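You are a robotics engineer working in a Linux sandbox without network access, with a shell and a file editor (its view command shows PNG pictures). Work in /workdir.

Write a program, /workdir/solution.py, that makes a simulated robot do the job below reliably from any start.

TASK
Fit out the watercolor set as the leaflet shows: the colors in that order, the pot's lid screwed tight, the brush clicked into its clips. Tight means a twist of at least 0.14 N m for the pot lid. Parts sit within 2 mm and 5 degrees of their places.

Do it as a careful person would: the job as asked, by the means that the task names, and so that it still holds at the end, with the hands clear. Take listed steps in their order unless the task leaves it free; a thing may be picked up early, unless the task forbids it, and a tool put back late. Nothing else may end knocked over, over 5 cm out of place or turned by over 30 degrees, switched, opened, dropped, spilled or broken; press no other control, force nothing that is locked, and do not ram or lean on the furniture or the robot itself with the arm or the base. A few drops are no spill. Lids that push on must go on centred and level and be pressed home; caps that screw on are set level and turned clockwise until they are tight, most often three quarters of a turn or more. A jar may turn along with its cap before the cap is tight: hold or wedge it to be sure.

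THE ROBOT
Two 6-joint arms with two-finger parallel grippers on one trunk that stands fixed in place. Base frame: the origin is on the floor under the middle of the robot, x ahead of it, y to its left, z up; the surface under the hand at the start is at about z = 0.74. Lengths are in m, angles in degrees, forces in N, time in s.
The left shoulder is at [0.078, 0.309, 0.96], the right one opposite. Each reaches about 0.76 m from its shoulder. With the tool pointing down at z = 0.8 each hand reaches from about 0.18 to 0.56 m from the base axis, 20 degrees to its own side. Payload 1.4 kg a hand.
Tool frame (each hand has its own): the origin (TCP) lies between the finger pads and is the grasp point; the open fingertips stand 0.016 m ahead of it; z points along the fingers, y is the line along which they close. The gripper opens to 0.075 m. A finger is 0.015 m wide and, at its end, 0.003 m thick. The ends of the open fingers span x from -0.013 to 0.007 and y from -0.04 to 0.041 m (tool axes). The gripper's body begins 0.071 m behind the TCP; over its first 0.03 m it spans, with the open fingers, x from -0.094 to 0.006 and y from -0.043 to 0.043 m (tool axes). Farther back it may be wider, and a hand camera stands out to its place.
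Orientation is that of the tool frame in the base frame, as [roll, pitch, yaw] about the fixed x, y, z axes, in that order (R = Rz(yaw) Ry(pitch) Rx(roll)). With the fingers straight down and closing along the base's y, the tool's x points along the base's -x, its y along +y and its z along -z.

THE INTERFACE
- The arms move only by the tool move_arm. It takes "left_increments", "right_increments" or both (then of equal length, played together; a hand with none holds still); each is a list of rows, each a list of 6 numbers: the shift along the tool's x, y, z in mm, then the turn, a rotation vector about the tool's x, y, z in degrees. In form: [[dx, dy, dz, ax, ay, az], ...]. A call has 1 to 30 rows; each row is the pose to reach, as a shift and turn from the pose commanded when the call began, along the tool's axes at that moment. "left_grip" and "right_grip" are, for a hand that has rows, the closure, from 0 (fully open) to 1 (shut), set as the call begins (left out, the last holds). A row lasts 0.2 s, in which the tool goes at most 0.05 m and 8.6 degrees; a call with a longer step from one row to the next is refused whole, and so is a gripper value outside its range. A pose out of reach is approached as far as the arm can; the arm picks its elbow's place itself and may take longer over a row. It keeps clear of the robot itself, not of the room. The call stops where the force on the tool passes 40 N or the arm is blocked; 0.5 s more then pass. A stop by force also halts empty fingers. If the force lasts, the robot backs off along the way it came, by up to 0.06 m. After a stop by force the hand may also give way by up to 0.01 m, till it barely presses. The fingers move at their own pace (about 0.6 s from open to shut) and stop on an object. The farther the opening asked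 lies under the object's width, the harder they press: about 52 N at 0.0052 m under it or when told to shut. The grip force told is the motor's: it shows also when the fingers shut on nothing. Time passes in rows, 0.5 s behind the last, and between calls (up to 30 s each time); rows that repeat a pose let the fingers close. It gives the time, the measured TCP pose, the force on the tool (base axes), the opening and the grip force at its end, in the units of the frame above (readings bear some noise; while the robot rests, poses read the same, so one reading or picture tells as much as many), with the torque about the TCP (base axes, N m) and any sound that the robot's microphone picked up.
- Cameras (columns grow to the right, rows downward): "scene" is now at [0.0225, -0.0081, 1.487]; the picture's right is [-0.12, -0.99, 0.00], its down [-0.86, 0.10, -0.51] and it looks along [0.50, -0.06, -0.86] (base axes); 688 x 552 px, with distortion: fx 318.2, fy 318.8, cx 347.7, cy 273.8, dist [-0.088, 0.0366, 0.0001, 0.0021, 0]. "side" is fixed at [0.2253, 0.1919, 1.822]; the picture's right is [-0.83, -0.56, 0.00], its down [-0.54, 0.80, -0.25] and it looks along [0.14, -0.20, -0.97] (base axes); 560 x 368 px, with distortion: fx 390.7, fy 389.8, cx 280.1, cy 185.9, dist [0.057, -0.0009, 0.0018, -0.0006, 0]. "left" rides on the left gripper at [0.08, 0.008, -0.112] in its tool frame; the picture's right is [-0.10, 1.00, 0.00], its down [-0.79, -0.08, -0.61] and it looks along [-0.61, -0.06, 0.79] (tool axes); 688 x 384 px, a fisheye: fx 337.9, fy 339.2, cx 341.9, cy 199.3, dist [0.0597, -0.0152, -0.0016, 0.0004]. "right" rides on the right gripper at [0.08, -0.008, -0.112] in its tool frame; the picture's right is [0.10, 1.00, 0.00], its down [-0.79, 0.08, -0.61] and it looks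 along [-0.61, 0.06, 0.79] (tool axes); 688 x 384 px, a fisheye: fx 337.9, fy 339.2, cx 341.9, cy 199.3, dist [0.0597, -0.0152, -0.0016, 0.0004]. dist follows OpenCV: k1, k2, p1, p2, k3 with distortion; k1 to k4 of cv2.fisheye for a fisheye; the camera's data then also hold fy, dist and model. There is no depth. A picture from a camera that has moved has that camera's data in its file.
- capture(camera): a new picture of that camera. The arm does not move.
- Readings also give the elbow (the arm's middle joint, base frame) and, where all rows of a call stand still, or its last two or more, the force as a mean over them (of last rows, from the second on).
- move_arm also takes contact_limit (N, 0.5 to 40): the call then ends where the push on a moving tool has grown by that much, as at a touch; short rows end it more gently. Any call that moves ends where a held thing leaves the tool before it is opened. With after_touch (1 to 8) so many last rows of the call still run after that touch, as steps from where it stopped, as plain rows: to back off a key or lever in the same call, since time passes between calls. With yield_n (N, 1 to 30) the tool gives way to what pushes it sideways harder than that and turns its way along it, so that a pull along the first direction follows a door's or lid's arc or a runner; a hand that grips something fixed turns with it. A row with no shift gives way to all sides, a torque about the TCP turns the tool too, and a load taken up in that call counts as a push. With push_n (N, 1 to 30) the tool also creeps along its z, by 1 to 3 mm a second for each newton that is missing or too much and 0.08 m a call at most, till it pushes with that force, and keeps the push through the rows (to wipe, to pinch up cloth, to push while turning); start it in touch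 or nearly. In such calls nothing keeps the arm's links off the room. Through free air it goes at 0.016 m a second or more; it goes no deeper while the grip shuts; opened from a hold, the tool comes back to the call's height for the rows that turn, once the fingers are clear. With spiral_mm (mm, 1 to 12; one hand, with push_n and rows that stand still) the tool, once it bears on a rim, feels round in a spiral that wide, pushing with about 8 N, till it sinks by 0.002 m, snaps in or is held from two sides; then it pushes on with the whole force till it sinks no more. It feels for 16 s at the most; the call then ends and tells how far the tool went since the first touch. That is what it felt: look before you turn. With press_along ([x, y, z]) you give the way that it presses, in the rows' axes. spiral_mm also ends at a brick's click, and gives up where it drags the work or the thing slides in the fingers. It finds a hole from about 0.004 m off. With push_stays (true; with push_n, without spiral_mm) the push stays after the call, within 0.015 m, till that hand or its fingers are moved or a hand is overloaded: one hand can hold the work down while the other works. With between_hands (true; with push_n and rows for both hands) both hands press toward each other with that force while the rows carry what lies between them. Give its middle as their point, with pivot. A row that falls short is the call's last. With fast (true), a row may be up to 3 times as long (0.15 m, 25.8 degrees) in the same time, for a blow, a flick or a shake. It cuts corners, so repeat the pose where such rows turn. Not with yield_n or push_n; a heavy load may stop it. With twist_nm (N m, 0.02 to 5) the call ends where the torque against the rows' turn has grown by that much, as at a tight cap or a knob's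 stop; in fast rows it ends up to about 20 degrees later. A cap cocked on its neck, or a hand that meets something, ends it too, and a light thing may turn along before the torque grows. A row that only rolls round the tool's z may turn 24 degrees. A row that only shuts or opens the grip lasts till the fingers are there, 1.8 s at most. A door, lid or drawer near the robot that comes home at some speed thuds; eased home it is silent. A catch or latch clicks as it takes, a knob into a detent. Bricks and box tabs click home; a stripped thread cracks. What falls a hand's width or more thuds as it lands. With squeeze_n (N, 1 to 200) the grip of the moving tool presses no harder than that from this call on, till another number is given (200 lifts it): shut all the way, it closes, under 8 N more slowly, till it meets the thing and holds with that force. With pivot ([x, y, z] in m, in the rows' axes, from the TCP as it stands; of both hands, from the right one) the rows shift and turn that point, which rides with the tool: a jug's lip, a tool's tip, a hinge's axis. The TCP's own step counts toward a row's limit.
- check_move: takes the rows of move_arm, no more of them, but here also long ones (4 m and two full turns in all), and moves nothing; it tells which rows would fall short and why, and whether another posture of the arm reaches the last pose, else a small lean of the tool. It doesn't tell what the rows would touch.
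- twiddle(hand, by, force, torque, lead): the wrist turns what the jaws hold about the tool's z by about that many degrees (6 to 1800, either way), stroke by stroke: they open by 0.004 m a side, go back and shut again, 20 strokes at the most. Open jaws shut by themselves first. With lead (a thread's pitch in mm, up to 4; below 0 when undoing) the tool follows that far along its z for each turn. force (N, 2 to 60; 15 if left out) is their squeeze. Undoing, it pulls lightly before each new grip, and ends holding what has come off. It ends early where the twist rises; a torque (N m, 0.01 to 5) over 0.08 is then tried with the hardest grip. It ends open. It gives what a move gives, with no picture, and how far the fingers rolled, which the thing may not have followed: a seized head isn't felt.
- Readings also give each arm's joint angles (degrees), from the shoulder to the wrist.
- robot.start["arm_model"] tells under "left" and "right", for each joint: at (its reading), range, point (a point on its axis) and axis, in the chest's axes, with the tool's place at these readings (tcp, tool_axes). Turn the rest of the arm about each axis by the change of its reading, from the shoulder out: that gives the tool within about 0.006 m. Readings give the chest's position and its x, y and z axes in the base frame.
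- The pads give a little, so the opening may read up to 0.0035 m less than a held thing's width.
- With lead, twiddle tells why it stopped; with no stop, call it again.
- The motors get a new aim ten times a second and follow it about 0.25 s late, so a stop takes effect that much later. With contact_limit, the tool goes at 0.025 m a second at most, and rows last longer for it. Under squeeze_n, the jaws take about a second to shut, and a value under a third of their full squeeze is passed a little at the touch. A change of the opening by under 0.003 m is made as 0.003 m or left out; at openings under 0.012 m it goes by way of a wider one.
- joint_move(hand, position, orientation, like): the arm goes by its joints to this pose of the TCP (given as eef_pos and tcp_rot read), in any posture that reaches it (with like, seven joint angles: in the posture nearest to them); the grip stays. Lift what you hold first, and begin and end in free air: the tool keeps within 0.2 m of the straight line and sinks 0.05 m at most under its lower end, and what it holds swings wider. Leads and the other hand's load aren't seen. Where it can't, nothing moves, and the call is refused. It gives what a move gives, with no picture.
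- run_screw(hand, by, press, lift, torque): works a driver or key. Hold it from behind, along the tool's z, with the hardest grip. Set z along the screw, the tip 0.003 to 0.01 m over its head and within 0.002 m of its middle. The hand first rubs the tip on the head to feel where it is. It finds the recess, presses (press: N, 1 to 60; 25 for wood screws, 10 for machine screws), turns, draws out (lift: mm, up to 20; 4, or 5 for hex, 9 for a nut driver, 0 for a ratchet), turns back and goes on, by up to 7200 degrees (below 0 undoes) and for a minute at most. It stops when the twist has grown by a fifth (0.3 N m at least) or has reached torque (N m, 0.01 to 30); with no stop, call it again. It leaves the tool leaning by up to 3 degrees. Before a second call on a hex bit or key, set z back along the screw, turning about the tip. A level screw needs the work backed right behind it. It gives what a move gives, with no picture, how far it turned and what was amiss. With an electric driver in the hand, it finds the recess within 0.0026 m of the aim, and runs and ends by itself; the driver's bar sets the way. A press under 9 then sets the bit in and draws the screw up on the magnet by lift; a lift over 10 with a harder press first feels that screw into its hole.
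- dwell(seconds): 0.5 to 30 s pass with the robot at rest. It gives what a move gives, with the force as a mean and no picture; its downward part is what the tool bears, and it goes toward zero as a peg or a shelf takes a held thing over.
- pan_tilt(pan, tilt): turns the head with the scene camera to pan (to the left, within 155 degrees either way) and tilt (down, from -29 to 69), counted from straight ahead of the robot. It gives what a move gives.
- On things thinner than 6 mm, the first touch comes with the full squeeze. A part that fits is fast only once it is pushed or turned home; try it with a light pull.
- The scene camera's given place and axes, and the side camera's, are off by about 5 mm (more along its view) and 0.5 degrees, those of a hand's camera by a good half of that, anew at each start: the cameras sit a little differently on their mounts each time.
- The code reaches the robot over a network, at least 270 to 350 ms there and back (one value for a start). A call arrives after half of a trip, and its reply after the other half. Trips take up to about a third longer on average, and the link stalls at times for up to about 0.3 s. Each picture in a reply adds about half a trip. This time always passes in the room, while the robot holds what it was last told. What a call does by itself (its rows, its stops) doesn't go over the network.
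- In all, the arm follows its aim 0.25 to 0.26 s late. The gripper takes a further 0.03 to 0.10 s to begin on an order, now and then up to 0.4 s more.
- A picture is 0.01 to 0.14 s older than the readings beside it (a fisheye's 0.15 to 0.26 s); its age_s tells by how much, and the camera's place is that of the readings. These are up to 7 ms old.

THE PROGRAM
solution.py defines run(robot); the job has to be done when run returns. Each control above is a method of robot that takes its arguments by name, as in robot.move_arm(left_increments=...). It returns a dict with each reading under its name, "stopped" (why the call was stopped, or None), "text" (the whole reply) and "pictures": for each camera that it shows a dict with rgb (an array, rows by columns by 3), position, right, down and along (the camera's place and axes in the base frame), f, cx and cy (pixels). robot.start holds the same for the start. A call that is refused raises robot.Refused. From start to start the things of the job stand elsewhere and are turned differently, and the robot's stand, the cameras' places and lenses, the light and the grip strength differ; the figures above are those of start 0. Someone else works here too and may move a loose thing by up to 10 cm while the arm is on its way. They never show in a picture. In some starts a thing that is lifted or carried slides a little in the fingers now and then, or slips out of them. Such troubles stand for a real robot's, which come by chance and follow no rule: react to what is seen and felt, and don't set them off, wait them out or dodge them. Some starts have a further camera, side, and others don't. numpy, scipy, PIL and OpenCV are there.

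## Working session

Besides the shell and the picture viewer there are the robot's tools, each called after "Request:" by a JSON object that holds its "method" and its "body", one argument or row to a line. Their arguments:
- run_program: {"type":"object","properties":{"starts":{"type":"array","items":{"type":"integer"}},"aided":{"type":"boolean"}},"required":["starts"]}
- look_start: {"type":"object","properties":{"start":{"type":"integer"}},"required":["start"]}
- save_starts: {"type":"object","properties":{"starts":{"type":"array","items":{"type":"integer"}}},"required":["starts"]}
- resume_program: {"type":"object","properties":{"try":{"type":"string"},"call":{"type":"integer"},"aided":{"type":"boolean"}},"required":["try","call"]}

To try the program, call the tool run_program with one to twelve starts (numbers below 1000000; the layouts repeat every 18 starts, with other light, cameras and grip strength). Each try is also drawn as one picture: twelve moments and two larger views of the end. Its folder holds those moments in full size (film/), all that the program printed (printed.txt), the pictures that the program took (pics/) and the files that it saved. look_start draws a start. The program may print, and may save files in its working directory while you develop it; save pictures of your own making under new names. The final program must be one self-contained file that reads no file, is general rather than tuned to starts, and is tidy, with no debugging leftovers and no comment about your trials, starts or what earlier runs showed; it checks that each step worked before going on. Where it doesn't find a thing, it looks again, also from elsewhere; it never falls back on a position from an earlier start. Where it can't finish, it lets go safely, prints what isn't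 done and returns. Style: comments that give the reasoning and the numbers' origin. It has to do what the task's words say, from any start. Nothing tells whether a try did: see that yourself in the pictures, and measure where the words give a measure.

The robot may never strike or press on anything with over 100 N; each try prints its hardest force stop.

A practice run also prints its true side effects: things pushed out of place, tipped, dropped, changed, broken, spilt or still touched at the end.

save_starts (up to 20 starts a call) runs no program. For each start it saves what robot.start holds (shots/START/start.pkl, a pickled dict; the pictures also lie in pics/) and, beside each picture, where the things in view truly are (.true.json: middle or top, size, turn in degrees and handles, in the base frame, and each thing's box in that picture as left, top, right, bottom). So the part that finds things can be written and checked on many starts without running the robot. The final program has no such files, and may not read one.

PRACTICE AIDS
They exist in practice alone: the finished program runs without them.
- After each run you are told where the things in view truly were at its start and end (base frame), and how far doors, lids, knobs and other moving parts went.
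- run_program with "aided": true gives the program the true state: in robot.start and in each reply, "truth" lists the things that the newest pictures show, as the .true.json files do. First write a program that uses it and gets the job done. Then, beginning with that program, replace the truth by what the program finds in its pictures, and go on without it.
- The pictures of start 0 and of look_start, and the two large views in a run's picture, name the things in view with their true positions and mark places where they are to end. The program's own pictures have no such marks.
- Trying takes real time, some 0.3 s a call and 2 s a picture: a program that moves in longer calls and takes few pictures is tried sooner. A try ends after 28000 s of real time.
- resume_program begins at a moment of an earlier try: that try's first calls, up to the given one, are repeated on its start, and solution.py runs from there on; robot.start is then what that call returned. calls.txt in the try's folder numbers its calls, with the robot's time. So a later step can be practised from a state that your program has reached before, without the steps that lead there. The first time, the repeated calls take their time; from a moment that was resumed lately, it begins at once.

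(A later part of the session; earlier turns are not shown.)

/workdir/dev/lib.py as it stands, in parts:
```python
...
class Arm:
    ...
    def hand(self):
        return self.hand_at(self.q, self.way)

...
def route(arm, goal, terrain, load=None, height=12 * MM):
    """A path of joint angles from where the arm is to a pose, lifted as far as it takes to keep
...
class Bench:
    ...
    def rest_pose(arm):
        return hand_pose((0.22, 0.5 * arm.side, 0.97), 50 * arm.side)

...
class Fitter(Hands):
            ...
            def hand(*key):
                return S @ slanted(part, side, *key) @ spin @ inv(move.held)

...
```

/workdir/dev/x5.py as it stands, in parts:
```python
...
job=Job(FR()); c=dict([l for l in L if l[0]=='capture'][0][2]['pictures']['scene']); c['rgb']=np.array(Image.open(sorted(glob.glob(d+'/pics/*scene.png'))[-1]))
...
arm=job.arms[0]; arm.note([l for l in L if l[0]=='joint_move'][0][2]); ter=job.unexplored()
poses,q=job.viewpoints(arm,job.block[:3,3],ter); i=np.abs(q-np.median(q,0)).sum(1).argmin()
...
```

```bash
cd /workdir && cat src/p8_bench.py src/p9_hands.py
```

```text
# ----------------------------------------------------------------------------
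# The bench: what is known about the scene, and looking at it
# ----------------------------------------------------------------------------

class Bench:
    def __init__(self, robot):
        self.robot = robot
        self.arms = [Arm(robot, name) for name in SIDE]
        self.busy = None            # the arm that is out over the table
        self.block = None
        self.block_lost = False
        self.fixed = Terrain()
        self.top = None             # the cells of the table's top
        self.parts = []
        self.chance = np.random.default_rng(0)      # so that a second look differs from the first

    def terrain(self, without=None):
        terrain = Terrain(self.fixed.heights).add(self.block, BLOCK.solids)
        for part in self.parts:
            if part is not without and part.T is not None:
                terrain.add(part.T, [CAKE_CORE] if part.seat is not None and part.shape is CAKE else part.shape.solids)
        return terrain

    def unexplored(self):
        """The terrain where the loose things may be anywhere."""
        return Terrain(np.maximum(self.fixed.heights, TABLE + TALLEST))

    def screens(self, without=None):
        """The solids of the parts, which hide edges from the camera."""
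        return [(part.T, solid) for part in self.parts if part.T is not None and part is not without
                and np.linalg.norm(part.centre - self.block[:3, 3]) < 0.15 for solid in part.shape.solids]

    # -- getting about

    @staticmethod
    def rest_pose(arm):
        return hand_pose((0.22, 0.5 * arm.side, 0.97), 50 * arm.side)

    def travel(self, arm, goal, terrain, load=None, **options):
        """Brings an arm to a pose, once the other is out of its way."""
        if self.busy is not arm:
            self.park()
        self.busy = arm
        arm.swing(route(arm, goal, terrain, load), **options)

    def park(self):
        arm = self.busy
        if arm is not None:
            self.travel(arm, self.rest_pose(arm), self.unexplored() if self.top is None else self.terrain())
            arm.restart(arm.q)
            self.busy = None

    @staticmethod
    def airy(arm, poses, terrain, opening=0.075, margin=15 * MM):
        """Those of the poses that the arm can take with room to spare, and their joint angles."""
        poses = poses[arm.kin.room(arm.joints_for(poses)) > margin / (3 * MM)]
        points = np.vstack(hand_points(opening, arm.side))
        poses = poses[(terrain.clearance(poses, points, 1.6 * margin) > margin) & (clear_of_robot(poses, points) > 0.02)]
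        return poses, arm.joints_for(poses)

    # -- looking

    def viewpoints(self, arm, target, terrain):
        """Poses from which the target shows clear of the fingers, and their joint angles."""
        yaw, pitch, distance = grid(np.arange(-180, 180, 15), (-15, 0, 10, 20, 30, 40), (0.21, 0.25, 0.29, 0.33)).T
        poses = hand_pose((0, 0, 0), yaw, pitch)
        cameras = poses @ arm.lens
        sight = cameras[:, :3, :3] @ unit(np.array([0, -0.25, 1]))
        poses[:, :3, 3] = target - distance[:, None] * sight - cameras[:, :3, 3]
        return self.airy(arm, poses, terrain)

    def beside(self, arm, hand, part, opening, terrain):
        """A pose near the hand's and turned like it, from which the part shows at about 28 degrees to
        how it does from there. The two views tell its depth, and the arm's errors are alike in both."""
        steps = np.arange(-0.1, 0.101, 0.02)
        poses, _ = self.airy(arm, shifts(grid(steps, steps, (0.005, 0.025, 0.05))) @ hand, terrain, opening, 9 * MM)
        if not len(poses):
            return raised(hand, 0.01)
        view, corners = arm.view(opening), apply(part.T, part.corners)
        worth = np.array([view.worth(corners, T @ arm.lens).mean() for T in poses])
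        parallax = angle_between((poses @ arm.lens)[:, :3, 3] - part.centre, (hand @ arm.lens)[:3, 3] - part.centre)
        return poses[np.argmax(worth * np.minimum(parallax, 28) - 30 * np.linalg.norm((poses - hand)[:, :3, 3], axis=1))]

    def survey(self, arm, spots, count, earlier=()):
        """Pictures that together best show what the earlier ones leave unseen of the spots."""
        terrain, view = self.unexplored(), arm.view(0.075)
        x, y, z, yaw, pitch = grid(np.arange(0.22, 0.7, 0.045), np.arange(-0.15, 0.5, 0.05) * arm.side, (0.86, 0.92),
                                   np.arange(-150, 151, 30), (-20, 0, 20, 35)).T
        poses = shifts(np.c_[x, y, z]) @ hand_pose((0, 0, 0), yaw, pitch)
        poses, q = self.airy(arm, poses[self.chance.random(len(poses)) < 0.5], terrain)
        worth = np.array([view.worth(spots, T @ arm.lens) for T in poses])
        seen, chosen, pictures = sum(picture.worth(spots) for picture in earlier), [], []
        for _ in range(count):
            chosen.append(np.exp(-seen - worth).sum(1).argmin())
            seen = seen + worth[chosen[-1]]
            worth[np.linalg.norm(poses[:, :3, 3] - poses[chosen[-1], :3, 3], axis=1) < 0.05] = 0
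        while chosen:
            nearest = min(chosen, key=lambda i: np.abs(q[i] - arm.q).max())
            chosen.remove(nearest)
            self.travel(arm, poses[nearest], terrain, opening=0.075)
            pictures.append(arm.look())
            show("survey", pictures[-1])
        return pictures

    def table_spots(self):
        spots = grid(np.arange(0.17, 0.76, 0.03), np.arange(-0.51, 0.52, 0.03), [TABLE])
        off = self.fixed if self.top is None else Terrain(np.where(self.top, TABLE, 1))
        return spots[off.under(spots, 0) < TABLE + 0.01]

    def survey_side(self, arm, earlier):
        spots = self.table_spots()
        return self.survey(arm, spots[spots[:, 1] * arm.side > -0.04], 7, earlier)

    def sight(self, picture, screens):
        """The block's pose as a hand's picture shows it."""
        fit = Fit(BLOCK, self.block, [picture], loosely(self.block, 4, 0.6), (10, 7, 5, 3, 2, 2), screens, STEADY)
        if fit.support < 0.55:
            fit = max(fit, block_in_view(picture, self.block, 5, screens), key=lambda f: f.support)
        off = to_twist(inv(self.block) @ fit.T) / sigmas(1, 1)
        note("sight %.2f/%d" % (fit.support, fit.seen), off)
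        if fit.support < 0.4:
            show("noblock", picture, (BLOCK, fit.T, screens))
            self.block_lost = True
            raise Trouble("the block doesn't show where it was")
        if np.abs(off[[0, 1, 5]] / (4, 4, 1.2)).max() > 1:
            self.block_is_at(fit.T)
        return fit.T

    def block_is_at(self, T):
        self.block, self.block_lost = shift(T[0, 3], T[1, 3], TABLE) @ rz(heading(T[:3, 0])), False
        for part in self.parts:
            if part.seat is not None:
                part.T = self.block @ part.seat

    # -- finding

    def find_block(self):
        """Looks for the block with the head's camera. Returns the picture that shows it."""
        self.park()
        for pan, tilt in ((0, 58), (-15, 50), (15, 50), (0, 66)):
            self.robot.pan_tilt(pan=pan, tilt=tilt)
            scene = Picture(self.robot.capture(camera="scene")["pictures"]["scene"])
            fit = block_in_scene(scene)
            if fit is not None:
                self.block_is_at(fit.T)
                return scene
        raise Trouble("the block is nowhere to be seen")

    def calibrate(self, arm):
        """Looks at the block from postures as unlike as can be, to learn where the hand truly is.
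        Returns the pictures, or None if they don't agree."""
        terrain = self.unexplored()
        poses, q = self.viewpoints(arm, self.block[:3, 3], terrain)
        chosen = [np.abs(q - np.median(q, 0)).sum(1).argmin()]
        while len(chosen) < min(8, len(q)):
            chosen.append(np.linalg.norm((q[:, None] - q[chosen]) * (2, 2, 2, 2, 2, 1), axis=-1).min(1).argmax())
        sightings, pictures = [], []
        for i in chosen[:1] + sorted(chosen[1:], key=lambda i: q[i, 5]):
            self.travel(arm, poses[i], terrain, opening=0.075)
            first, picture = arm.picture is None, arm.look()
            if first:
                arm.lens = lens_from_fingers(arm.lens, [(picture, arm.opening)])
            fit = block_in_view(picture, self.block, 4 if sightings else 8)
            if fit.support > 0.55 and fit.seen > 100:
                seen = inv(picture.T) @ fit.T
                sightings.append((arm.q, arm.way, self.block @ inv(seen), adjoint(seen) @ fit.spread @ adjoint(seen).T))
                left_over = arm.calibrate(sightings)
                picture.T = sightings[-1][2]
                pictures.append(picture)
        note("calibrated", arm.name, len(sightings), left_over if sightings else "")
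        return pictures if len(sightings) >= 5 and np.sort(left_over)[-2] < 2.5 else None

    def explore(self):
        """Calibrates each arm and looks over its side of the table. Then finds the boards and the parts."""
        for arm in self.arms:
            arm.restart(arm.joints_for(self.rest_pose(arm)))
        self.fixed = furnishings(self.find_block())
        pictures = []
        for arm in self.arms:
            own = self.calibrate(arm)
            if own is None:
                self.find_block()
                own = self.calibrate(arm)
            if own is None:
                raise Trouble("the %s hand's camera doesn't show the block" % arm.name)
            own += self.survey_side(arm, pictures + own)
            arm.green[:] = table_green(own)
            pictures += own
        plan = plan_view(pictures, TABLE + 8 * MM)
        self.top = table_top(plan) & (self.fixed.heights < TABLE + 0.01)
        for T, solids in boards_in(plan, self.top & (Terrain().add(self.block, BLOCK.solids).grown_by(8 * MM) < TABLE + MM)):
            self.fixed.add(T, solids)
        locate(self.parts, pictures, self.terrain(), self.top)

    def find(self, part):
        """Looks for a lost part: round where it was last, then all over the table."""
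        if part.last_seen is not None:
            spots = self.table_spots()
            spots = spots[np.linalg.norm((spots - part.last_seen)[:, :2], axis=1) < 0.13]
            arm = min(self.arms, key=lambda arm: np.linalg.norm(part.last_seen - arm.kin.foot) - 0.1 * (arm is self.busy))
            locate(self.parts, self.survey(arm, spots, 4), self.terrain(), self.top)
        if part.T is None:
            pictures = []
            for arm in sorted(self.arms, key=lambda arm: arm is not self.busy):
                pictures += self.survey_side(arm, pictures)
            for other in self.parts:
                other.T = None if other.seat is None else other.T
            locate(self.parts, pictures, self.terrain(), self.top)
        if part.T is None:
            part.last_seen = None
            raise Trouble("the %s is nowhere to be seen" % part.name)
# ----------------------------------------------------------------------------
# Handling the parts
# ----------------------------------------------------------------------------

class Hands(Bench):
    def __init__(self, robot):
        super().__init__(robot)
        self.load = None            # the Transfer whose part is in the fingers

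    def inspect(self, part, arm, hand, opening):
        """Brings the hand to a pose over the part, and returns the part's pose as it shows from there and
        from beside. If it isn't about where it was thought to be, the caller's plan is void."""
        terrain, pictures = self.terrain(), []
        for view in (self.beside(arm, hand, part, opening, terrain), hand):
            self.travel(arm, view, terrain, opening=opening)
            pictures.append(arm.look())
        ground, screens = self.terrain(part), self.screens(part) + [(self.block, BLOCK.solids[0])]
        fit = part.refine(part.T[None], pictures, screens=screens)
        if fit.merit < 0.55:
            fit = max(fit, part.search(part.centre, pictures, ground, screens=screens), key=lambda f: f.merit)
        T = part.squared(part.spun_like(fit.T, part.T))
        moved = to_twist(shift(-part.middle) @ inv(part.T) @ T @ shift(part.middle))
        note("inspect", part.name, "merit %.2f %.2f" % (fit.merit, fit.last_merit), moved / sigmas(1, 1),
             "foot %.1f" % (apply(T, part.corners)[:, 2].min() / MM))
        show("aside", pictures[0], (part.shape, fit.T, screens))
        show("over", pictures[1], (part.shape, fit.T, screens))
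        if min(fit.merit, fit.last_merit) < 0.42:
            part.T = part.seat = None
            raise Trouble("the %s isn't where it was" % part.name)
        part.lies(T, ground)
        if np.linalg.norm(moved[:3]) > 10 * MM or np.linalg.norm(moved[3:]) > rad(12):
            raise Trouble("the %s lies otherwise than was thought" % part.name)
        return T

    def in_hand(self, move):
        """Looks how the part sits in the fingers: the pads hold it square, but it may slide and swing
        between them. Returns the picture and whether the part shows in it."""
        part, arm = move.part, move.arm
        picture = arm.look()
        x, z, swing = grid(np.arange(-6, 6.1, 1.5) * MM, np.arange(-6, 6.1, 1.5) * MM, np.arange(-12, 13, 3)).T
        poses = arm.hand @ shifts(np.c_[x, 0 * x, z]) @ about((0, 0, 0.012), ry(swing)) @ move.held
        best = np.argmax(part.score(poses, [picture]) - 0.01 * ((x * x + z * z) / (3 * MM) ** 2 + (swing / 6) ** 2))
        to_hand = adjoint(move.held)
        prior = (arm.hand @ move.held, to_hand.T @ np.diag(sigmas((2, 0.4, 2), (0.8, 4, 0.8)) ** -2.0) @ to_hand)
        fit = part.fit(poses[best], [picture], prior, radii=(4, 3, 2, 2), wobble=STEADY)
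        note("in hand %.2f %.2f" % (fit.merit, fit.support), to_twist(inv(arm.hand) @ fit.T @ inv(move.held)) / sigmas(1, 1))
        show("held", picture, (part.shape, fit.T))
        if fit.merit > 0.35:
            move.held = part.spun_like(inv(arm.hand) @ fit.T, move.held)
        return picture, fit.merit > 0.35

    def take(self, move):
        """Picks a part up, and grips it anew if the fingers have come too deep or not deep enough."""
        part, arm, grasp = move.part, move.arm, move.grasp
        spin, way = inv(part.T) @ move.start, approach(move.start @ grasp.hand)
        over = shift(way * (grasp.bite + 0.022))
        hand = self.inspect(part, arm, over @ move.start @ grasp.hand, grasp.wide) @ spin @ grasp.hand
        for _ in range(3):
            arm.settle(hand, way, min(2.5 * MM, (grasp.wide - grasp.width) / 3), 1.5 * MM)
            arm.grip(0.0, squeeze_n=part.squeeze)
            note("closed %.1f of %.0f" % (arm.opening / MM, grasp.width / MM), to_twist(inv(hand) @ arm.hand) / sigmas(1, 1))
            if abs(arm.opening - grasp.width + MM) > 3.5 * MM:
                break
            # The pads square the part up and centre it; only its place between them is as the hand came to it.
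            move.held = from_twist(to_twist(inv(arm.hand) @ hand) * (1, 0, 1, 0, 1, 0)) @ inv(grasp.hand)
            if not self.in_hand(move)[1]:
                break
            hand = arm.hand @ move.held @ grasp.hand
            miss = apply(arm.hand, (0, 0, 0.012)) - apply(hand, (0, 0, 0.012))
            note("bite off %.1f" % (-miss @ way / MM), miss / MM)
            if abs(miss @ way) < max(2.5 * MM, grasp.bite / 4) and np.linalg.norm(miss) < 6 * MM:
                self.load, part.T = move, None
                arm.glide(shift(way * 0.015) @ arm.hand, step=4 * MM)
                return
            arm.grip(grasp.wide)
        arm.grip(grasp.wide)
        arm.glide(over @ arm.hand)
        raise Trouble("the fingers don't get hold of the %s" % part.name)

    def carry(self, move, T):
        """Brings the held part to a pose. Returns a picture from there."""
        self.travel(move.arm, T @ inv(move.held), self.terrain(), apply(move.held, footprint(move.part)))
        picture, shown = self.in_hand(move)
        if not shown or move.arm.opening < move.grasp.width - 5 * MM:
            raise Trouble("the %s doesn't sit in the fingers" % move.part.name)
        return picture

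    def block_under(self, move, picture):
        """The block's pose in a picture with the held part before it."""
        T = move.arm.hand @ move.held
        return self.sight(picture, self.screens() + [(T, solid) for solid in move.part.shape.solids])

    def let_go(self, move):
        arm = move.arm
        move.part.lies(arm.hand @ move.held, self.terrain())
        arm.grip(move.grasp.loose)
        self.load = None
        arm.glide(shift(approach(arm.hand) * (move.grasp.bite + 0.022)) @ arm.hand, step=4 * MM)

    def lay(self, move):
        """Sets the held part down on the table, 4 mm deeper than that is thought to be."""
        self.carry(move, raised(move.end, 0.02))
        move.arm.glide(raised(move.end, -4 * MM) @ inv(move.held), step=3 * MM)
        self.let_go(move)

    def put_aside(self, move):
        """Sets the held part down on the nearest free spot that suits the grasp."""
        part, terrain = move.part, self.terrain()
        places = free_places(part, part.resting, terrain, self.top, 400)
        costs = efforts([move.arm], part, [move.grasp], places, terrain, True)[0, 0]
        costs += 5 * np.linalg.norm((places - move.arm.hand)[:, None, :3, 3], axis=-1)
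        costs += 5 * (np.abs(places[:, None, 2, 2] - part.resting[0, 2, 2]) > 0.5)
        if not np.isfinite(costs).any():
            raise Trouble("there is no room for the %s" % part.name)
        i, k = np.unravel_index(costs.argmin(), costs.shape)
        move.end = places[i] @ part.symmetries[k]
        self.travel(move.arm, raised(move.end, 0.02) @ inv(move.held), terrain, apply(move.held, footprint(part)))
        self.in_hand(move)
        move.arm.glide(raised(move.end, -4 * MM) @ inv(move.held), step=3 * MM)
        self.let_go(move)

    def drag(self, part):
        """Draws a part that no grasp reaches nearer, with the shut fingertips pressed on its top."""
        terrain = self.terrain(part)
        ways = [(pulling(arm, part, terrain, self.top), arm) for arm in self.arms]
        ways = [(*way, arm) for way, arm in ways if way is not None]
        if not ways:
            raise Trouble("the %s is out of reach" % part.name)
        _, hand, pull, arm = min(ways, key=lambda way: way[0])
        planned = part.centre
        T = self.inspect(part, arm, raised(hand, 0.025), 0.0)
        hand = shift(apply(T, part.middle) - planned) @ hand
        note("drag", arm.name, pull / MM, np.degrees(arm.joints_for(hand)))
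        arm.settle(raised(hand, 4 * MM), UP, 3 * MM, 3 * MM)
        arm.press([shift(share * pull) @ hand for share in (0, 0.02, 0.04)], 4)
        note("pressed", (arm.hand - hand)[:3, 3] / MM, arm.reply[arm.name + "_force"])
        arm.press([shift(share * pull) @ hand for share in np.linspace(0.05, 1, 8)], 4)
        note("pulled", (arm.hand - hand)[:3, 3] / MM, arm.reply[arm.name + "_force"])
        show("pulled", arm.look())
        arm.glide(raised(arm.hand, 0.03))
        part.lies(shift(pull) @ T, terrain)

    def recover(self):
        """Makes ready for a new attempt: the hands empty and clear, their aims and the block's place known."""
        arm, move = self.busy, self.load
        if move is not None and arm.opening < move.grasp.width - 5 * MM:
            move.part.last_seen, self.load = arm.hand[:3, 3], None
        if arm is not None and arm.astray:
            if self.load is None and arm.opening > 5 * MM:
                arm.send([arm.aim], arm.opening + 8 * MM)
            arm.glide(raised(arm.hand, 0.035))
            arm.restart(arm.q)
        if self.load is not None:
            self.put_aside(move)
        if self.block_lost:
            self.find_block()
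            arm = min(self.arms, key=lambda arm: np.linalg.norm(self.block[:3, 3] - arm.kin.foot))
            poses, q = self.viewpoints(arm, self.block[:3, 3], self.unexplored())
            self.travel(arm, poses[np.abs(q - np.median(q, 0)).sum(1).argmin()], self.unexplored(), opening=0.075)
            self.block_is_at(self.sight(arm.look(), self.screens()))
```

```bash
cd /workdir && cat src/pA_fit.py src/pB_job.py src/p3b_grasps.py
```

```text
# ----------------------------------------------------------------------------
# Fitting the parts in
# ----------------------------------------------------------------------------

def slanted(part, side, tilt, across, height):
    """A part's pose in its seat's frame with the corner on one side lowest, moved toward that side and
    lifted (mm). At full tilt (1) its far edges are 5 mm higher, which is the depth of the hollows."""
    half = part.corners[part.corners[:, 2] < MM, :2].max(0)
    side = unit(np.array(side)) if part.round else np.array(side)
    x, y = side * 2.5 * MM / half * tilt
    return shift(np.r_[side * across, height] * MM) @ about(np.r_[side * half, 0], from_twist(np.array([0, 0, 0, -y, x, 0])))


class Fitter(Hands):
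    # The low corner's way into a hollow: toward the hollow's corner, and over its floor (mm).
    SLOPE = ((-6, 13), (-4.5, 7), (-1, 1.5), (3, -0.5), (9, -1))

    def insert(self, move, seat):
        """Sets the held part into a hollow. That leaves under 1 mm a side and has no lead-in, and the arm
        can't be aimed so well. So the part comes corner first, slopes down toward the hollow's corner
        till the walls stop it, and is levelled there: that catches about 3 mm either way."""
        part, arm = move.part, move.arm
        spin = part.spun_like(np.eye(4), inv(self.block @ seat) @ move.end)
        # Cakes go in toward +x, so that a finger between two of them leans away from the last.
        sides = [(1, 1), (1, -1)] + ([(-1, 1), (-1, -1)] if move.grasp.loose > move.grasp.width + 3 * MM else [])
        choices = [(side, tilt) for tilt in (1, 0.7, 0.45, 0.2) for side in sides]
        terrain = self.terrain()
        costs = np.max([effort(arm, np.array([self.block @ seat @ slanted(part, side, tilt, *key) @ spin @ inv(move.held)
                                              for side, tilt in choices]), move.grasp.width, terrain, 8 * MM)
                        for key in ((-4.5, 7), (3, 0))], 0)
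        side, tilt = choices[np.argmin(np.minimum(costs, 99) + [12 * (1 - tilt) + 0.7 * (side[0] < 0) for side, tilt in choices])]
        note("insert", side, tilt, costs[:2 * len(sides)])
        for _ in range(3):
            picture = self.carry(move, self.block @ seat @ slanted(part, side, tilt, -6, 20) @ spin)
            S = self.block_under(move, picture) @ seat
            show("hover", picture, (BLOCK, S @ inv(seat), self.screens()))

            def hand(*key):
                return S @ slanted(part, side, *key) @ spin @ inv(move.held)

            arm.glide(*[hand(tilt, *key) for key in self.SLOPE], step=2.5 * MM)
            off = S[:3, :3].T @ (apply(arm.hand @ move.held, part.middle) - apply(hand(tilt, 0, 0) @ move.held, part.middle))
            note("corner", off * (*side, 1) / MM, arm.reply[arm.name + "_force"])
            show("corner", arm.look())
            if off[2] < 3.5 * MM and np.abs(off[:2]).max() < 4 * MM:
                arm.glide(hand(0, 6, -2), hand(0, 2, -3), step=2 * MM)
                note("level", to_twist(inv(S @ spin) @ arm.hand @ move.held) / sigmas(1, 1), arm.reply[arm.name + "_force"])
                return self.let_go(move)
            arm.glide(raised(arm.hand, 0.018), step=4 * MM)
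        raise Trouble("the %s doesn't go in" % part.name)

    def cap(self, move, seat):
        """Sets the lid level on the pot's neck. When centred it sinks 5.5 mm lower than on the rim."""
        part, arm = move.part, move.arm
        spin = part.spun_like(np.eye(4), inv(self.block @ seat) @ move.end)
        for _ in range(4):
            S = self.block_under(move, self.carry(move, self.block @ raised(seat, 0.026) @ spin)) @ seat
            hand = S @ spin @ inv(move.held)
            arm.settle(raised(hand, 10 * MM), UP, MM, 2 * MM)
            arm.glide(raised(hand, -3 * MM), step=2 * MM)
            note("capped", (arm.hand - hand)[:3, 3] / MM)
            if (arm.hand - hand)[2, 3] < 2.5 * MM:
                return self.let_go(move)
            arm.glide(raised(hand, 0.018), step=4 * MM)
        raise Trouble("the lid doesn't go on the pot")

    def clip(self, move, seat):
        """Lays the brush in its clips and presses it home. Nothing there sets it lengthwise, so it is laid
        in anew till the picture shows it within 0.7 mm of its place."""
        part, arm = move.part, move.arm
        spin = part.spun_like(np.eye(4), inv(self.block @ seat) @ move.end)
        S = self.block_under(move, self.carry(move, self.block @ raised(seat, 0.025) @ spin)) @ seat
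        for attempt in range(10):
            hand = S @ spin @ inv(move.held)
            arm.settle(raised(hand, 8 * MM), UP, MM, 2 * MM)
            arm.glide(raised(hand, -MM), step=2 * MM)
            picture, _ = self.in_hand(move)
            S = self.block_under(move, picture) @ seat
            fit = part.fit(arm.hand @ move.held, [picture], loosely(S @ spin, (1.5, 1.5, 10), (1.5, 1.5, 30)), wobble=STEADY)
            off = apply(inv(S) @ fit.T, part.middle) - part.middle
            note("in clips %.2f" % fit.merit, off / MM, (arm.hand - hand)[:3, 3] / MM)
            show("clips", picture, (BRUSH, fit.T), (BLOCK, S @ inv(seat), self.screens()))
            truth(self, part, seat)
            if np.linalg.norm(off[:2]) < 2.5 * MM and abs(off[2]) < (0.7 + 0.07 * attempt) * MM:
                break
            arm.glide(raised(arm.hand, 0.015), step=4 * MM)
        else:
            raise Trouble("the brush doesn't lie in its clips")
        hand = arm.hand
        for force in range(10, 36, 5):
            reply = arm.press([hand], force)
            note("press", force, reply[arm.name + "_force"], reply.get("heard"), (arm.hand - hand)[:3, 3] / MM)
            if any(sound in str(reply.get("heard")) for sound in ("snap", "click")):
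                self.clicked = True
                break
        arm.press([hand], 0)
        self.let_go(move)

    def judge(self, part, seat, pictures):
        """Notes where a part on the block is, from pictures whose cameras are set by the block in them."""
        S, screens = self.block @ seat, self.screens(part) + [(self.block, BLOCK.solids[0])]
        loose = sigmas((0.8, 0.8, 0.4), (0.3, 0.3, 1.5)) if part.shape is not BRUSH else sigmas((0.5, 0.5, 2), (0.5, 0.5, 30))
        options = dict(screens=screens, wobble=sigmas(0.3, 0.05))
        seated = part.fit(S, pictures, (S, np.diag(loose ** -2.0)), radii=(3, 2, 2), **options)
        free = part.refine(np.array([S, part.T]), pictures, **options)
        T = part.spun_like(free.T, S)
        rise = (apply(T, part.corners) - apply(S, part.corners))[:, 2].max()
        note("JUDGE", part.name, "seated %.2f/%.2f free %.2f/%.2f rise %.1f" % (seated.merit, seated.support, free.merit, free.support, rise / MM),
             to_twist(inv(S) @ T) / sigmas(1, 1), to_twist(inv(S) @ seated.T) / sigmas(1, 1))
        for k, picture in enumerate(pictures):
            show("judge%d" % k, picture, (part.shape, free.T, screens), (part.shape, S, screens))
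        truth(self, part, seat)
        away = np.linalg.norm(apply(T, part.middle) - apply(S, part.middle))
        if seated.merit > 0.42 and (rise < 2.6 * MM and away < 3 * MM or seated.support > 0.95 * free.support):
            part.T, part.seat, part.last_seen = seated.T, inv(self.block) @ seated.T, S[:3, 3]
        elif free.merit > 0.42:
            part.lies(T, self.terrain(part))
        else:
            part.T = part.seat = None

    def set_by_block(self, picture):
        seen = self.sight(picture, self.screens())
        picture.T = self.block @ inv(seen) @ picture.T
        return picture

    def check(self, part, seat, arm):
        """Looks from two sides whether the part that the arm has just left sits in its seat."""
        pictures = []
        for _ in range(2):
            terrain = self.terrain()
            self.travel(arm, self.beside(arm, arm.hand, part, arm.opening, terrain), terrain)
            pictures.append(self.set_by_block(arm.look()))
        self.judge(part, seat, pictures)

    # -- the lid

    def run_down(self, lid, force):
        """Turns the lid clockwise, stroke by stroke, by the 525 degrees of its thread and some to spare.
        It is pressed down meanwhile, for from 8 N on the pot stays put while the thread runs free."""
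        terrain = self.terrain(lid)
        costs = efforts(self.arms, lid, TURNING_GRASPS, lid.T[None], terrain, False)[:, :, 0]
        sweeps = (150, 120, 100, 80, 60, 40, 30)
        costs = np.array([np.max([np.roll(costs, -k, 2) for k in range(sweep // 10 + 1)], 0) + 300 / sweep for sweep in sweeps])
        if np.isinf(costs.min()):
            raise Trouble("no hand can turn the lid")
        s, a, g, k = np.unravel_index(costs.argmin(), costs.shape)
        sweep, arm, grasp, seat = sweeps[s], self.arms[a], TURNING_GRASPS[g], lid.seat
        arc = rz(10 * k + np.arange(sweep, -1, -5)) @ grasp.hand
        note("run down", arm.name, sweep, "lean %.0f" % angle_between(grasp.hand[:3, 2], -UP), costs.min())
        self.travel(arm, raised(lid.T @ arc[0], 0.034), self.terrain(), opening=grasp.wide)
        S = self.sight(arm.look(), self.screens()) @ seat
        for turned in range(0, 580, sweep):
            sunk = min(turned / 360 * PITCH, seat[2, 3] / MM - BLOCK_FLOOR - LID_DOWN)
            poses = raised(S, -sunk * MM) @ arc
            if turned:
                arm.swing(arm.joints_for(raised(poses[::-1], 0.018)))
            arm.settle(poses[0], UP, 3 * MM, 2.5 * MM)
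            arm.grip(0.0, squeeze_n=40)
            holding = abs(arm.opening - grasp.width + MM) < 3.5 * MM
            if holding:
                arm.press(poses[:1], force)
                reply = arm.press(poses, force)
                note("stroke", turned, arm.opening, reply[arm.name + "_force"], reply[arm.name + "_ft_torque"], to_twist(inv(poses[-1]) @ arm.hand) / sigmas(1, 1), reply.get("heard"))
                arm.press(poses[-1:], 0)
            arm.grip(grasp.wide)
            arm.glide(raised(arm.hand, 0.018))
            if not holding:
                raise Trouble("the fingers don't get hold of the lid")
        lid.T = self.block @ seat
        lid.T[2, 3] = TABLE + (BLOCK_FLOOR + LID_DOWN) * MM
        self.check(lid, inv(self.block) @ lid.T, arm)

    def meeting(self, move, other):
        """A pose of the held pot in mid-air, about level and with its foot toward the other arm, that
        leaves both arms the most room."""
        x, y, z, yaw, rise, spin = grid(np.arange(0.28, 0.5, 0.05), np.arange(-0.12, 0.13, 0.06), (0.91, 0.95),
                                        np.arange(50, 131, 10) * move.arm.side, (-10, 0, 10, 20), np.arange(0, 360, 20)).T
        poses = shifts(np.c_[x, y, z]) @ rz(yaw) @ ry(90 - rise) @ rz(spin)
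        room = move.arm.kin.room(move.arm.joints_for(poses @ inv(move.held)))
        for back in (0, 0.11):
            q = other.joints_for(poses @ shift(0, 0, -back))
            room = np.minimum(room, other.kin.room(q * (1, 1, 1, 1, 1, 0)))
        terrain = self.unexplored()
        rolled = np.vstack([apply(rz(roll), np.vstack(hand_points(0.075, other.side))[::3]) for roll in range(0, 360, 45)])
        for i in np.argsort(-np.minimum(room, 25) + 50 * z + 30 * np.abs(y))[:3000]:
            hands = ((poses[i] @ inv(move.held), np.vstack(hand_points(0.045, move.arm.side))), (poses[i], rolled),
                     (poses[i] @ shift(0, 0, -0.11), rolled))
            if room[i] > 6 and all(terrain.clearance(T, points, 0.02) > 0 and clear_of_robot(T, points) > 0.02 for T, points in hands):
                note("meeting", x[i], y[i], z[i], yaw[i], rise[i], spin[i], room[i])
                return poses[i]
        raise Trouble("the hands can't meet")

    def tighten(self, move):
        """The pot turns in its recess long before the lid is tight. So one hand holds the lid in mid-air,
        and the other takes the pot by its foot, along its axis, and turns it with the wrist's roll alone."""
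        jar, arm = move.part, next(arm for arm in self.arms if arm is not move.arm)
        self.carry(move, self.meeting(move, arm))
        T = move.arm.hand @ move.held
        terrain = self.terrain().add(move.arm.hand, [Solid(np.vstack(hand_points(0.075, move.arm.side)) * 1.1)])
        terrain.add(T, [drum((40, -20), (40, 50))])

        def foot(T, back):
            """The hand on the pot's axis with a bite of 22 mm, rolled to the beginning of a stroke."""
            hand = T @ shift(0, 0, 6 * MM - back)
            return hand @ turn(2, -rad(70) - arm.joints_for(hand)[5] * arm.kin.sign[5])

        arm.swing(route(arm, foot(T, 0.11), terrain), opening=0.075)
        try:
            for back in (0.065, 0.04):
                arm.glide(foot(T, back))
                picture = arm.look()
                fit = jar.refine(shifts(grid(*[(-0.01, 0, 0.01)] * 3)) @ T, [picture], wobble=STEADY)
                fit = jar.fit(jar.spun_like(fit.T, T), [picture], loosely(T, 5, 2), wobble=STEADY)
                note("foot %.2f" % fit.merit, fit.support, to_twist(inv(T) @ fit.T) / sigmas(1, 1))
                show("foot", picture, (JAR, fit.T))
                T = fit.T if fit.support > 0.4 else T
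            for _ in range(5):
                arm.glide(foot(T, 0))
                arm.grip(0.0, squeeze_n=200)
                note("foot closed", arm.opening, move.arm.opening)
                if abs(arm.opening - 0.037) > 4 * MM:
                    raise Trouble("the fingers don't get hold of the pot")
                if self.twist(arm):
                    self.tight = True
                    return
                arm.grip(0.06)
        finally:
            arm.grip(0.075)
            arm.glide(arm.hand @ shift(0, 0, -0.11))
            arm.swing(route(arm, self.rest_pose(arm), terrain))
            arm.restart(arm.q)
        raise Trouble("the lid doesn't get tight")

    TWIST = 0.3

    def twist(self, arm):
        """Rolls the wrist clockwise in small steps. Tells whether the twist has grown enough."""
        for _ in range(25):
            aim = arm.aim + rad([0, 0, 0, 0, 0, 6]) * arm.kin.sign
            reply = arm.send([aim, aim])
            torque = -np.array(reply[arm.name + "_ft_torque"]) @ arm.hand[:3, 2]
            note("twist %.1f lag %.2f torque %.3f" % (np.degrees(arm.q[5]), np.degrees(arm.aim - arm.q)[5], torque), reply.get("heard"), reply[arm.name + "_force"], arm.opening)
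            if torque > self.TWIST:
                return True
        return False
# ----------------------------------------------------------------------------
# The job
# ----------------------------------------------------------------------------

class Job(Fitter):
    def __init__(self, robot):
        super().__init__(robot)
        self.racks = [make_rack(), make_rack()]
        self.rows = [[make_cake(*colour) for colour in row.items()] for row in (WARM, COOL)]
        self.pot, self.lid, self.jar, self.dish, self.brush = make_pot(), make_lid(), make_jar(), make_dish(), make_brush()
        self.parts = [*self.racks, *self.rows[0], *self.rows[1], self.pot, self.lid, self.dish, self.brush]
        self.tight = self.clicked = False

    def plan(self, part, goal):
        """The next transfer toward the goal: straight there if that is easy, else by way of a free spot."""
        terrain, stops, move = self.terrain(part), NO_STOPS, None
        if np.isinf(efforts(self.arms, part, part.grasps, part.T[None], terrain, False).min()):
            return None
        for ways, count, easy in ((part.resting, 0, 5), (part.lying[0][0], 60, np.inf), (part.resting, 150, np.inf)):
            stops = np.concatenate([stops, free_places(part, ways, terrain, self.top, count)]) if count else stops
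            move = first_transfer(self.arms, part, part.grasps, stops, goal, terrain)
            if move is not None and move.cost < easy:
                break
        return move

    def attempt(self, step, done, count):
        """Repeats a step till it is done, making ready anew after any trouble."""
        for _ in range(count):
            if done():
                break
            try:
                self.recover()
                step()
            except Trouble as trouble:
                note("TROUBLE", trouble)
        return done()

    def install(self, part, seat, fit_in):
        """Gets a part into its seat (block's frame)."""
        def step():
            if part.T is None:
                self.find(part)
            move = self.plan(part, self.block @ seat)
            if move is None:
                return self.drag(part)
            note("PLAN", part.name, move.arm.name, "w %.0f lean %.0f %.0f cost %.1f" % (move.grasp.width / MM, angle_between((move.start @ move.grasp.hand)[:3, 2], -UP),
                 angle_between((move.end @ move.grasp.hand)[:3, 2], -UP), move.cost), "last" if move.last else move.end[:3, 3] / MM)
            self.take(move)
            if move.last:
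                fit_in(move, seat)
                self.check(part, seat, move.arm)
            else:
                self.lay(move)

        mark(self, part.name)
        return self.attempt(step, lambda: part.seat is not None, 12)

    def close_pot(self, seat):
        """Puts the lid on the pot in its seat and screws it tight."""
        pot, lid, jar = self.pot, self.lid, self.jar
        for force in (12, 16, 20):
            if jar in self.parts or not (self.install(pot, seat, self.insert)
                                         and self.install(lid, raised(pot.seat, LID_SET * MM), self.cap)):
                break
            mark(self, "run_down")
            self.attempt(lambda: self.run_down(lid, force), lambda: lid.seat is None or lid.seat[2, 3] < (BLOCK_FLOOR + LID_DOWN + 2) * MM, 2)
            if lid.seat is not None and lid.seat[2, 3] < (BLOCK_FLOOR + LID_DOWN + 2) * MM:
                self.parts = [jar if part is pot else part for part in self.parts if part is not lid]
                jar.T, jar.seat = pot.T, pot.seat

        def step():
            if self.install(jar, seat, self.insert):
                mark(self, "tighten")
                move = first_transfer(self.arms, jar, JAR_TOP_GRASPS, NO_STOPS, jar.T, self.terrain(jar))
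                if move is None:
                    raise Trouble("no hand can lift the pot by its lid")
                self.take(move)
                self.tighten(move)
                self.insert(move, seat)
                self.check(jar, seat, move.arm)

        if jar in self.parts:
            self.attempt(step, lambda: self.tight, 4)
            self.install(jar, seat, self.insert)

    def fit_out(self):
        """The leaflet's steps: racks, warm cakes, cool cakes, pot, lid, dish, brush."""
        def hollow(centre):
            return shift(np.r_[centre, BLOCK_FLOOR] * MM)

        # Either rack fits either pocket; the nearer one goes first.
        if not any(rack.seat is not None or rack.T is None for rack in self.racks):
            self.racks.sort(key=lambda rack: np.linalg.norm(rack.centre - self.block[:3, 3]) * 0 + rack.centre[0])
        for rack, centre in zip(self.racks, POCKETS):
            self.install(rack, hollow(centre), self.insert)
        for rack, row in zip(self.racks, self.rows):
            for cake, x in zip(row, CELLS):
                if rack.seat is not None:
                    self.install(cake, rack.seat @ shift(x * MM, 0, RACK_FLOOR * MM), self.insert)
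        self.close_pot(hollow(POT_RECESS))
        self.install(self.dish, hollow(DISH_RECESS), self.insert)
        self.install(self.brush, shift(np.array(BRUSH_PLACE) * MM) @ ry(-90), self.clip)


def run(robot):
    job = Job(robot)
    job.explore()
    job.fit_out()
    job.recover()
    job.park()
class Grasp:
    """A way to hold a part: the hand's pose in the part's frame, the width between the pads, how far
    down the part they reach, how far the fingers open to each side to take it and to let go (all mm),
    and how much less it is liked than the best."""

    def __init__(self, hand, width, bite, slack, cost):
        self.hand, self.width, self.bite, self.cost = hand, width * MM, bite * MM, cost
        self.wide, self.loose = (width + 2 * np.array(slack)) * MM


def pinches(top, face, width, bite, slack=(7, 4), cost=0.0):
    """Grasps that close along the y of the frame `face` and reach bite under the point top of the part
    (mm), with the hand leaning about that y by any angle at which it clears a flat table."""
    x, z = grid(np.arange(-30, 7.1, 0.5), np.arange(-16, 15.9, 0.45)).T
    pad = np.c_[x, 0 * x, z][x >= np.interp(-z, -FINGER[:, 0], FINGER[:, 1])]
    grasps = []
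    for lean in (-42, -30, -20, -10, 0, 8, 16, 24, 30, 36, 41, 45, 49, 52):
        R = ry(-lean) @ DOWN
        points = apply(R, pad)
        lowest = points[:, 2].min()
        middle = points[points[:, 2] < lowest + min(bite, 10), 0].mean()
        hand = shift(np.array(top) * MM) @ face @ shift(-middle * MM, 0, (-bite - lowest) * MM) @ R
        grasps.append(Grasp(hand, width, bite, slack, cost))
    return grasps


def by_flank_or_foot(height):
    """Grasps for a pot that has fallen over."""
    flanks = [pinches((19 * side, 0, height), ry(90 * side), 38, 26, cost=1) for side in (-1, 1)]
    return flanks[0] + flanks[1] + pinches((0, 0, 0), ry(180), 38, 26, cost=2)


# The bites leave the fingertips about 2 mm over the rim of the hollow that the part goes into.
# Cakes in a rack are 6 mm apart, so fingers that go between them bite less and hardly open.
CAKE_GRASPS = (pinches((0, 0, 14), rz(0), 30, 7.5) + pinches((0, 0, 14), rz(90), 19, 6.5, (7, 1), 2.5)
               + pinches((0, 0, 14), rz(90), 19, 6.5, (2, 1), 4)
               + [grasp for top, face, width in (((9.5, 0, 7), ry(90), 30), ((-9.5, 0, 7), ry(-90), 30),
                                                 ((0, 15, 7), rz(90) @ ry(90), 19), ((0, -15, 7), rz(90) @ ry(-90), 19),
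                                                 ((0, 0, 0), ry(180), 30))
                  for grasp in pinches(top, face, width, 11, cost=4)])
# A rack is taken across its width, or from inside its end cells.
RACK_GRASPS = ([grasp for x in (0, -20, 20, -40, 40) for grasp in pinches((x, 0, 13), rz(0), 38, 6.5, cost=abs(x) / 15)]
               + pinches((0, 0, 13), rz(90), 53.4, 4.8, (6, 3), 3))
POT_GRASPS = pinches((0, 0, 46), rz(0), 38, 26, (9, 4)) + by_flank_or_foot(25)
LID_GRASPS = pinches((0, 0, 13), rz(0), 43, 10)
TURNING_GRASPS = pinches((0, 0, 13), rz(0), 43, 12, (9, 9))
JAR_TOP_GRASPS = pinches((0, 0, LID_DOWN + 13), rz(0), 43, 13)
JAR_GRASPS = JAR_TOP_GRASPS + by_flank_or_foot(18)
DISH_GRASPS = pinches((0, 0, 19), rz(0), 48, 11)
# The brush is taken between its rests, which is also between the clips.
BRUSH_GRASPS = [grasp for side in (-1, 1) for grasp in pinches((5 * side, 0, 5), ry(90 * side), 10, 8.5)]
```

```bash
cd /workdir && cat dev/x3.py dev/x4.py dev/x5.py; ls runs/020_start11 runs/020_start11/raw | head -50; cat runs/020_start5/notes.txt | tail -20; grep -n "tone_match\|paint\[" src/*.py | cut -c1-170
```

```text
from dbg import *
import glob,sys
np.set_printoptions(precision=2)
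for run in sys.argv[1:]:
    d='../runs/'+run; job=restore(sorted(glob.glob(d+'/ck_*'))[0])
    pics=[load(f)[0] for f in sorted(glob.glob(d+'/raw/*survey*'))]
    for i,p in enumerate(pics): p.green=job.arms[int(i>=7)].green
    print(run,[a.green for a in job.arms])
    if '11' in run:
        job.rows[0][0].T=shift(.3178,.2345,.747); job.rows[1][3].T=shift(.206,-.052,.74)
    for c in job.rows[0]+job.rows[1]:
        if c.T is None: continue
        spot=c.centre; worth=np.array([p.worth(spot[None])[0] for p in pics]); views=[pics[i] for i in np.argsort(-worth)[:5] if worth[i]>=.25*worth.max()]
        f=c.search(spot,views,job.terrain(c) if 0 else job.fixed,wobble=sigmas(1.5,.3))
        print(c.name,'%.2f %.2f'%(f.merit,f.support),c.paint[0,6:],[ (np.median(p.tones_at(p.project(apply(f.T,grid([-.003,0,.003],[-.006,0,.006],[.0133])))),0),round(float(c.colouring(f.T[None],p)[0]),2),round(h[0]/(h[1]+1),2).item()) for p,h in zip(views[:3],f.hits)])
from dbg import *
import glob,sys
A=np.full((800,800,3),255,np.uint8); B=A.copy(); data=[]
COL=dict(yellow=(0,200,220),orange=(0,120,255),red=(0,0,220),pink=(200,120,255),purple=(160,0,130),blue=(220,80,0),green=(0,150,0),brown=(20,50,90))
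for d in sorted(glob.glob('../runs/020_*')):
    if not glob.glob(d+'/ck_*'): continue
    job=restore(sorted(glob.glob(d+'/ck_*'))[0])
    pics=[load(f)[0] for f in sorted(glob.glob(d+'/raw/*survey*'))]
    for i,p in enumerate(pics): p.green=job.arms[int(i>=7)].green
    if '11' in d: job.rows[0][0].T=shift(.3178,.2345,.747)
    for c in job.rows[0]+job.rows[1]:
        if c.T is None: continue
        for p in pics:
            if p.worth(c.centre[None])[0]<.35: continue
            for name,pts in(('top',grid([-.003,0,.003],[-.006,0,.006],[.0133])),):
                t=np.median(p.tones_at(p.project(apply(c.T,pts))),0)-(GREY[0],GREY[1],0); k=c.name.split()[0]; data.append((k,t))
                cv2.circle(A,(int(330+t[0]*230),int(520-t[1]*230)),3,COL[k],-1)
                cv2.circle(B,(int(np.hypot(*t[:2])*330),int(250-t[2]*250)),3,COL[k],-1)
for n,t in dict(T=(0,0,0),B=BOARD,W=BEECH,G=GREY,Te=TEAL).items():
    t=np.array(t)-(GREY[0],GREY[1],0); cv2.putText(A,n,(int(330+t[0]*230)-5,int(520-t[1]*230)+5),0,.5,(0,0,0),2);cv2.putText(B,n,(int(np.hypot(*t[:2])*330),int(250-t[2]*250)),0,.5,(0,0,0),2)
cv2.imwrite('../tmp/a.png',np.hstack([A,B]))
from dbg import *
from kin0 import readlog
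import json,glob
from PIL import Image
d='../runs/020_start5'; L=readlog(d)
class FR:
    start=L[0][2]
job=Job(FR()); c=dict([l for l in L if l[0]=='capture'][0][2]['pictures']['scene']); c['rgb']=np.array(Image.open(sorted(glob.glob(d+'/pics/*scene.png'))[-1]))
sc=Picture(c); job.block=block_in_scene(sc).T; job.fixed=furnishings(sc)
arm=job.arms[0]; arm.note([l for l in L if l[0]=='joint_move'][0][2]); ter=job.unexplored()
poses,q=job.viewpoints(arm,job.block[:3,3],ter); i=np.abs(q-np.median(q,0)).sum(1).argmin()
print(poses[i]*1e3,np.degrees(q[i]),np.degrees(arm.q)); pts=np.vstack(hand_points(.075,1))
acr=arm.q+np.linspace(0,1,12)[:,None]*(q[i]-arm.q); P_=arm.hand_at(acr); print(ter.clearance(P_,pts,.008)*1e3,clear_of_robot(P_,pts)*1e3,P_[:,:3,3]*1e3)
im=sample(sc.smooth,sc.project(grid(Terrain.XS,Terrain.YS,[TABLE]))).reshape(500,800,3).astype(np.uint8); im[cv2.morphologyEx(job.fixed.heights,cv2.MORPH_GRADIENT,np.ones((2,2),np.uint8))>0]=(0,255,255); cv2.imwrite('../tmp/b.png',im[::-1,::-1,::-1])
runs/020_start11:
calls.txt
ck_0069.pkl
film
film.png
log.pkl
notes.txt
pics
printed.txt
raw
solution.py

runs/020_start11/raw:
0022_survey.pkl
0024_survey.pkl
0027_survey.pkl
0029_survey.pkl
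0031_survey.pkl
0033_survey.pkl
0035_survey.pkl
0056_survey.pkl
0058_survey.pkl
0060_survey.pkl
0063_survey.pkl
0065_survey.pkl
0067_survey.pkl
0069_survey.pkl
0076_aside.pkl
0076_over.pkl
0080_held.pkl
         ~^^
  File "solution.py", line 4, in <lambda>
    guarded(lambda: lib.run(wrap(robot)))
                    ~~~~~~~^^^^^^^^^^^^^
  File "/workdir/dev/lib.py", line 2227, in run
    job.explore()
    ~~~~~~~~~~~^^
  File "/workdir/dev/lib.py", line 1678, in explore
    own = self.calibrate(arm)
  File "/workdir/dev/lib.py", line 1657, in calibrate
    self.travel(arm, poses[i], terrain, opening=0.075)
    ~~~~~~~~~~~^^^^^^^^^^^^^^^^^^^^^^^^^^^^^^^^^^^^^^^
  File "/workdir/dev/lib.py", line 1542, in travel
    arm.swing(route(arm, goal, terrain, load), **options)
              ~~~~~^^^^^^^^^^^^^^^^^^^^^^^^^^
  File "/workdir/dev/lib.py", line 1372, in route
    raise Trouble("the %s arm has no way there" % arm.name)
lib.Trouble: the left arm has no way there

[6] END real 15
src/p4b_parts.py:12:def tone_match(found, tone):
src/p4b_parts.py:60:        points, normals, tone = self.paint[:, :3], self.paint[:, 3:6], self.paint[:, 6:]
src/p4b_parts.py:64:        match, own = tone_match(picture.tones_at(pixels), tone), (tone == tone[0]).all(1)
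src/p4b_parts.py:209:    green = opened(tone_match(plan * (1, 1, 0.3), np.zeros(3)) > 0.7, 24 * MM)
src/p4b_parts.py:217:    brown = opened(free & (tone_match(plan * (1, 1, 0.3), BOARD) > 0.5), 26 * MM)
src/p4b_parts.py:232:    odd = 1 - np.max([tone_match(plan * (1, 1, 0.6), tone) for tone in (np.zeros(3), BOARD, BEECH)], 0)
src/p4b_parts.py:241:            signs = odd * (taken.grown_by(8 * MM) < TABLE + MM) * (tone_match(plan, part.paint[0, 6:]) if by_colour else 1)
```

```bash
cd /workdir/dev && cat >> x5.py <<'E'
print('rest',job.rest_pose(arm)[:3,3],arm.hand[:3,3], arm.opening)
try: print(np.degrees(route(arm,poses[i],ter)))
except Trouble as t: print('T',t)
print(len(poses)); print([ (l[0],l[1]) for l in L[1:8]])
E
OMP_NUM_THREADS=1 python x5.py 2>&1 | tail -50
```

```text
[[-696.4  707.1  122.8  405.6]
 [ 696.4  707.1 -122.8   34.4]
 [-173.6    0.  -984.8  851.3]
 [   0.     0.     0.  1000. ]] [37.7 40.7 77.7 51.4 88.3 -7.1] [-50.5   5.  101.5  72.9  91.2  -0.9]
[152.8 146.1 138.5 130.1 120.9 110.9 100.1  88.4  76.   62.9  49.   34.5] [ 76.6  86.7  98.7 124.4 140.  155.3 149.3 153.8 153.2 156.  152.1 141.1] [[219.1 499.4 969.2]
 [259.  487.2 962.4]
 [298.1 467.4 954.8]
 [335.2 440.1 946.4]
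 [368.7 405.6 937.3]
 [397.2 364.3 927.3]
 [419.6 317.  916.5]
 [434.6 264.9 905. ]
 [441.3 209.  892.7]
 [439.  151.  879.6]
 [427.2  92.2 865.8]
 [405.6  34.4 851.3]]
rest [0.2 0.5 1. ] [0.2 0.5 1. ] 0.0749
[[-50.3   5.  101.5  72.9  91.2  -0.9]
 [-50.3   5.  101.5  72.9  91.2  -0.9]
 [-50.3   5.  101.5  72.9  91.2  -0.9]
 [-41.3   8.6  99.1  70.7  90.9  -1.5]
 [-30.   13.2  96.   67.9  90.5  -2.3]
 [-18.7  17.8  93.   65.2  90.1  -3.1]
 [ -7.4  22.4  89.9  62.4  89.8  -3.9]
 [  3.9  27.   86.9  59.6  89.4  -4.7]
 [ 15.1  31.5  83.8  56.9  89.   -5.5]
 [ 26.4  36.1  80.8  54.1  88.7  -6.3]
 [ 37.7  40.7  77.7  51.4  88.3  -7.1]
 [ 37.7  40.7  77.7  51.4  88.3  -7.1]
 [ 37.7  40.7  77.7  51.4  88.3  -7.1]
 [ 37.7  40.7  77.7  51.4  88.3  -7.1]]
151
[('joint_move', {'hand': 'left', 'position': [0.21913840369967094, 0.49885752695999575, 0.9711196271708402], 'orientation': [179.44960660608544, 0.2538869022960807, -129.99787699374315]}), ('joint_move', {'hand': 'right', 'position': [0.21913748245773207, -0.4988563845754723, 0.9711205397650249], 'orientation': [-179.44929056940168, 0.253534050881205, 129.99787642166703]}), ('pan_tilt', {'pan': 0, 'tilt': 58}), ('capture', {'camera': 'scene'}), ('move_arm', {'left_increments': [[-2.2173261970596103, -6.628119783874648, 1.8225712413486583, -0.570141735135876, -0.5565477027451313, 2.0746552592433485], [-11.60397370348143, -28.144708053069206, 5.654963753991438, -0.3642848203330889, -1.108152446714573, 6.918086646744458], [-21.552517858418383, -60.96810558884774, 11.44805083575051, -0.012392965656487415, -1.8656753836474476, 13.752714226224525], [-27.07102826301677, -94.82804041063186, 17.445309788561847, 0.39339432897110005, -2.568819867370835, 20.328053785602933], [-28.272321291773927, -129.0836324707642, 23.61750358254733, 0.846419695575215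, -3.220045919867888, 26.665402869764], [-25.331631809509926, -163.21130541316944, 29.947644495622814, 1.3417243070176705, -3.822314940409078, 32.79071955950249], [-18.46133172258979, -196.73833478904857, 36.41927669149514, 1.875075156112709, -4.377870170318921, 38.72350404024768], [-7.897844466315473, -229.26839960137625, 43.021687378104964, 2.443230897137181, -4.888864910260016, 44.48325757187764], [6.102932127200145, -260.44984456895793, 49.74448138602927, 3.0434041230321283, -5.356966336919109, 50.08540269859553], [23.27305216304243, -289.9816150878952, 56.57924598898656, 3.673314025812378, -5.783590041677611, 55.54369736873405], [43.33435975804034, -317.6034712916576, 63.51801535340373, 4.330988607144115, -6.169857284538519, 60.86959573782438], [66.00711176137564, -343.0996924304291, 70.55485542602413, 5.014868012697573, -6.516733815027637, 66.07396616577621], [91.00962699963289, -366.2893648755788, 77.68429227155693, 5.723625652693346, -6.82496484271118, 71.16620308087398], [118.06246080217042, -387.0253348495086, 84.90175787337917, 6.456183885631463, -7.09512513204624, 76.15486061504868], [146.8820467880522, -405.18591678009074, 92.20135627327141, 7.211462754617723, -7.327565277513417, 81.04637898561124], [177.1993029772655, -420.68425119796206, 99.58018605236029, 7.988805760863841, -7.522578392250013, 85.84821725493356], [208.74600786336745, -433.4549457005724, 107.0343340851505, 8.787557891815707, -7.680267290858409, 90.5662571736111], [231.42041772357246, -440.74825698383256, 112.2951947197669, 9.359142806606187, -7.7684340275212165, 93.82196186698403], [239.9106357597846, -445.97186898674613, 117.65264954373977, 10.121916544822792, -7.594850091880357, 95.29423948803573], [239.9106357597846, -445.97186898674613, 117.65264954373977, 10.121916544822792, -7.594850091880357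, 95.29423948803573]], 'left_grip': 0.0}), ('capture', {'camera': 'left'})]
```

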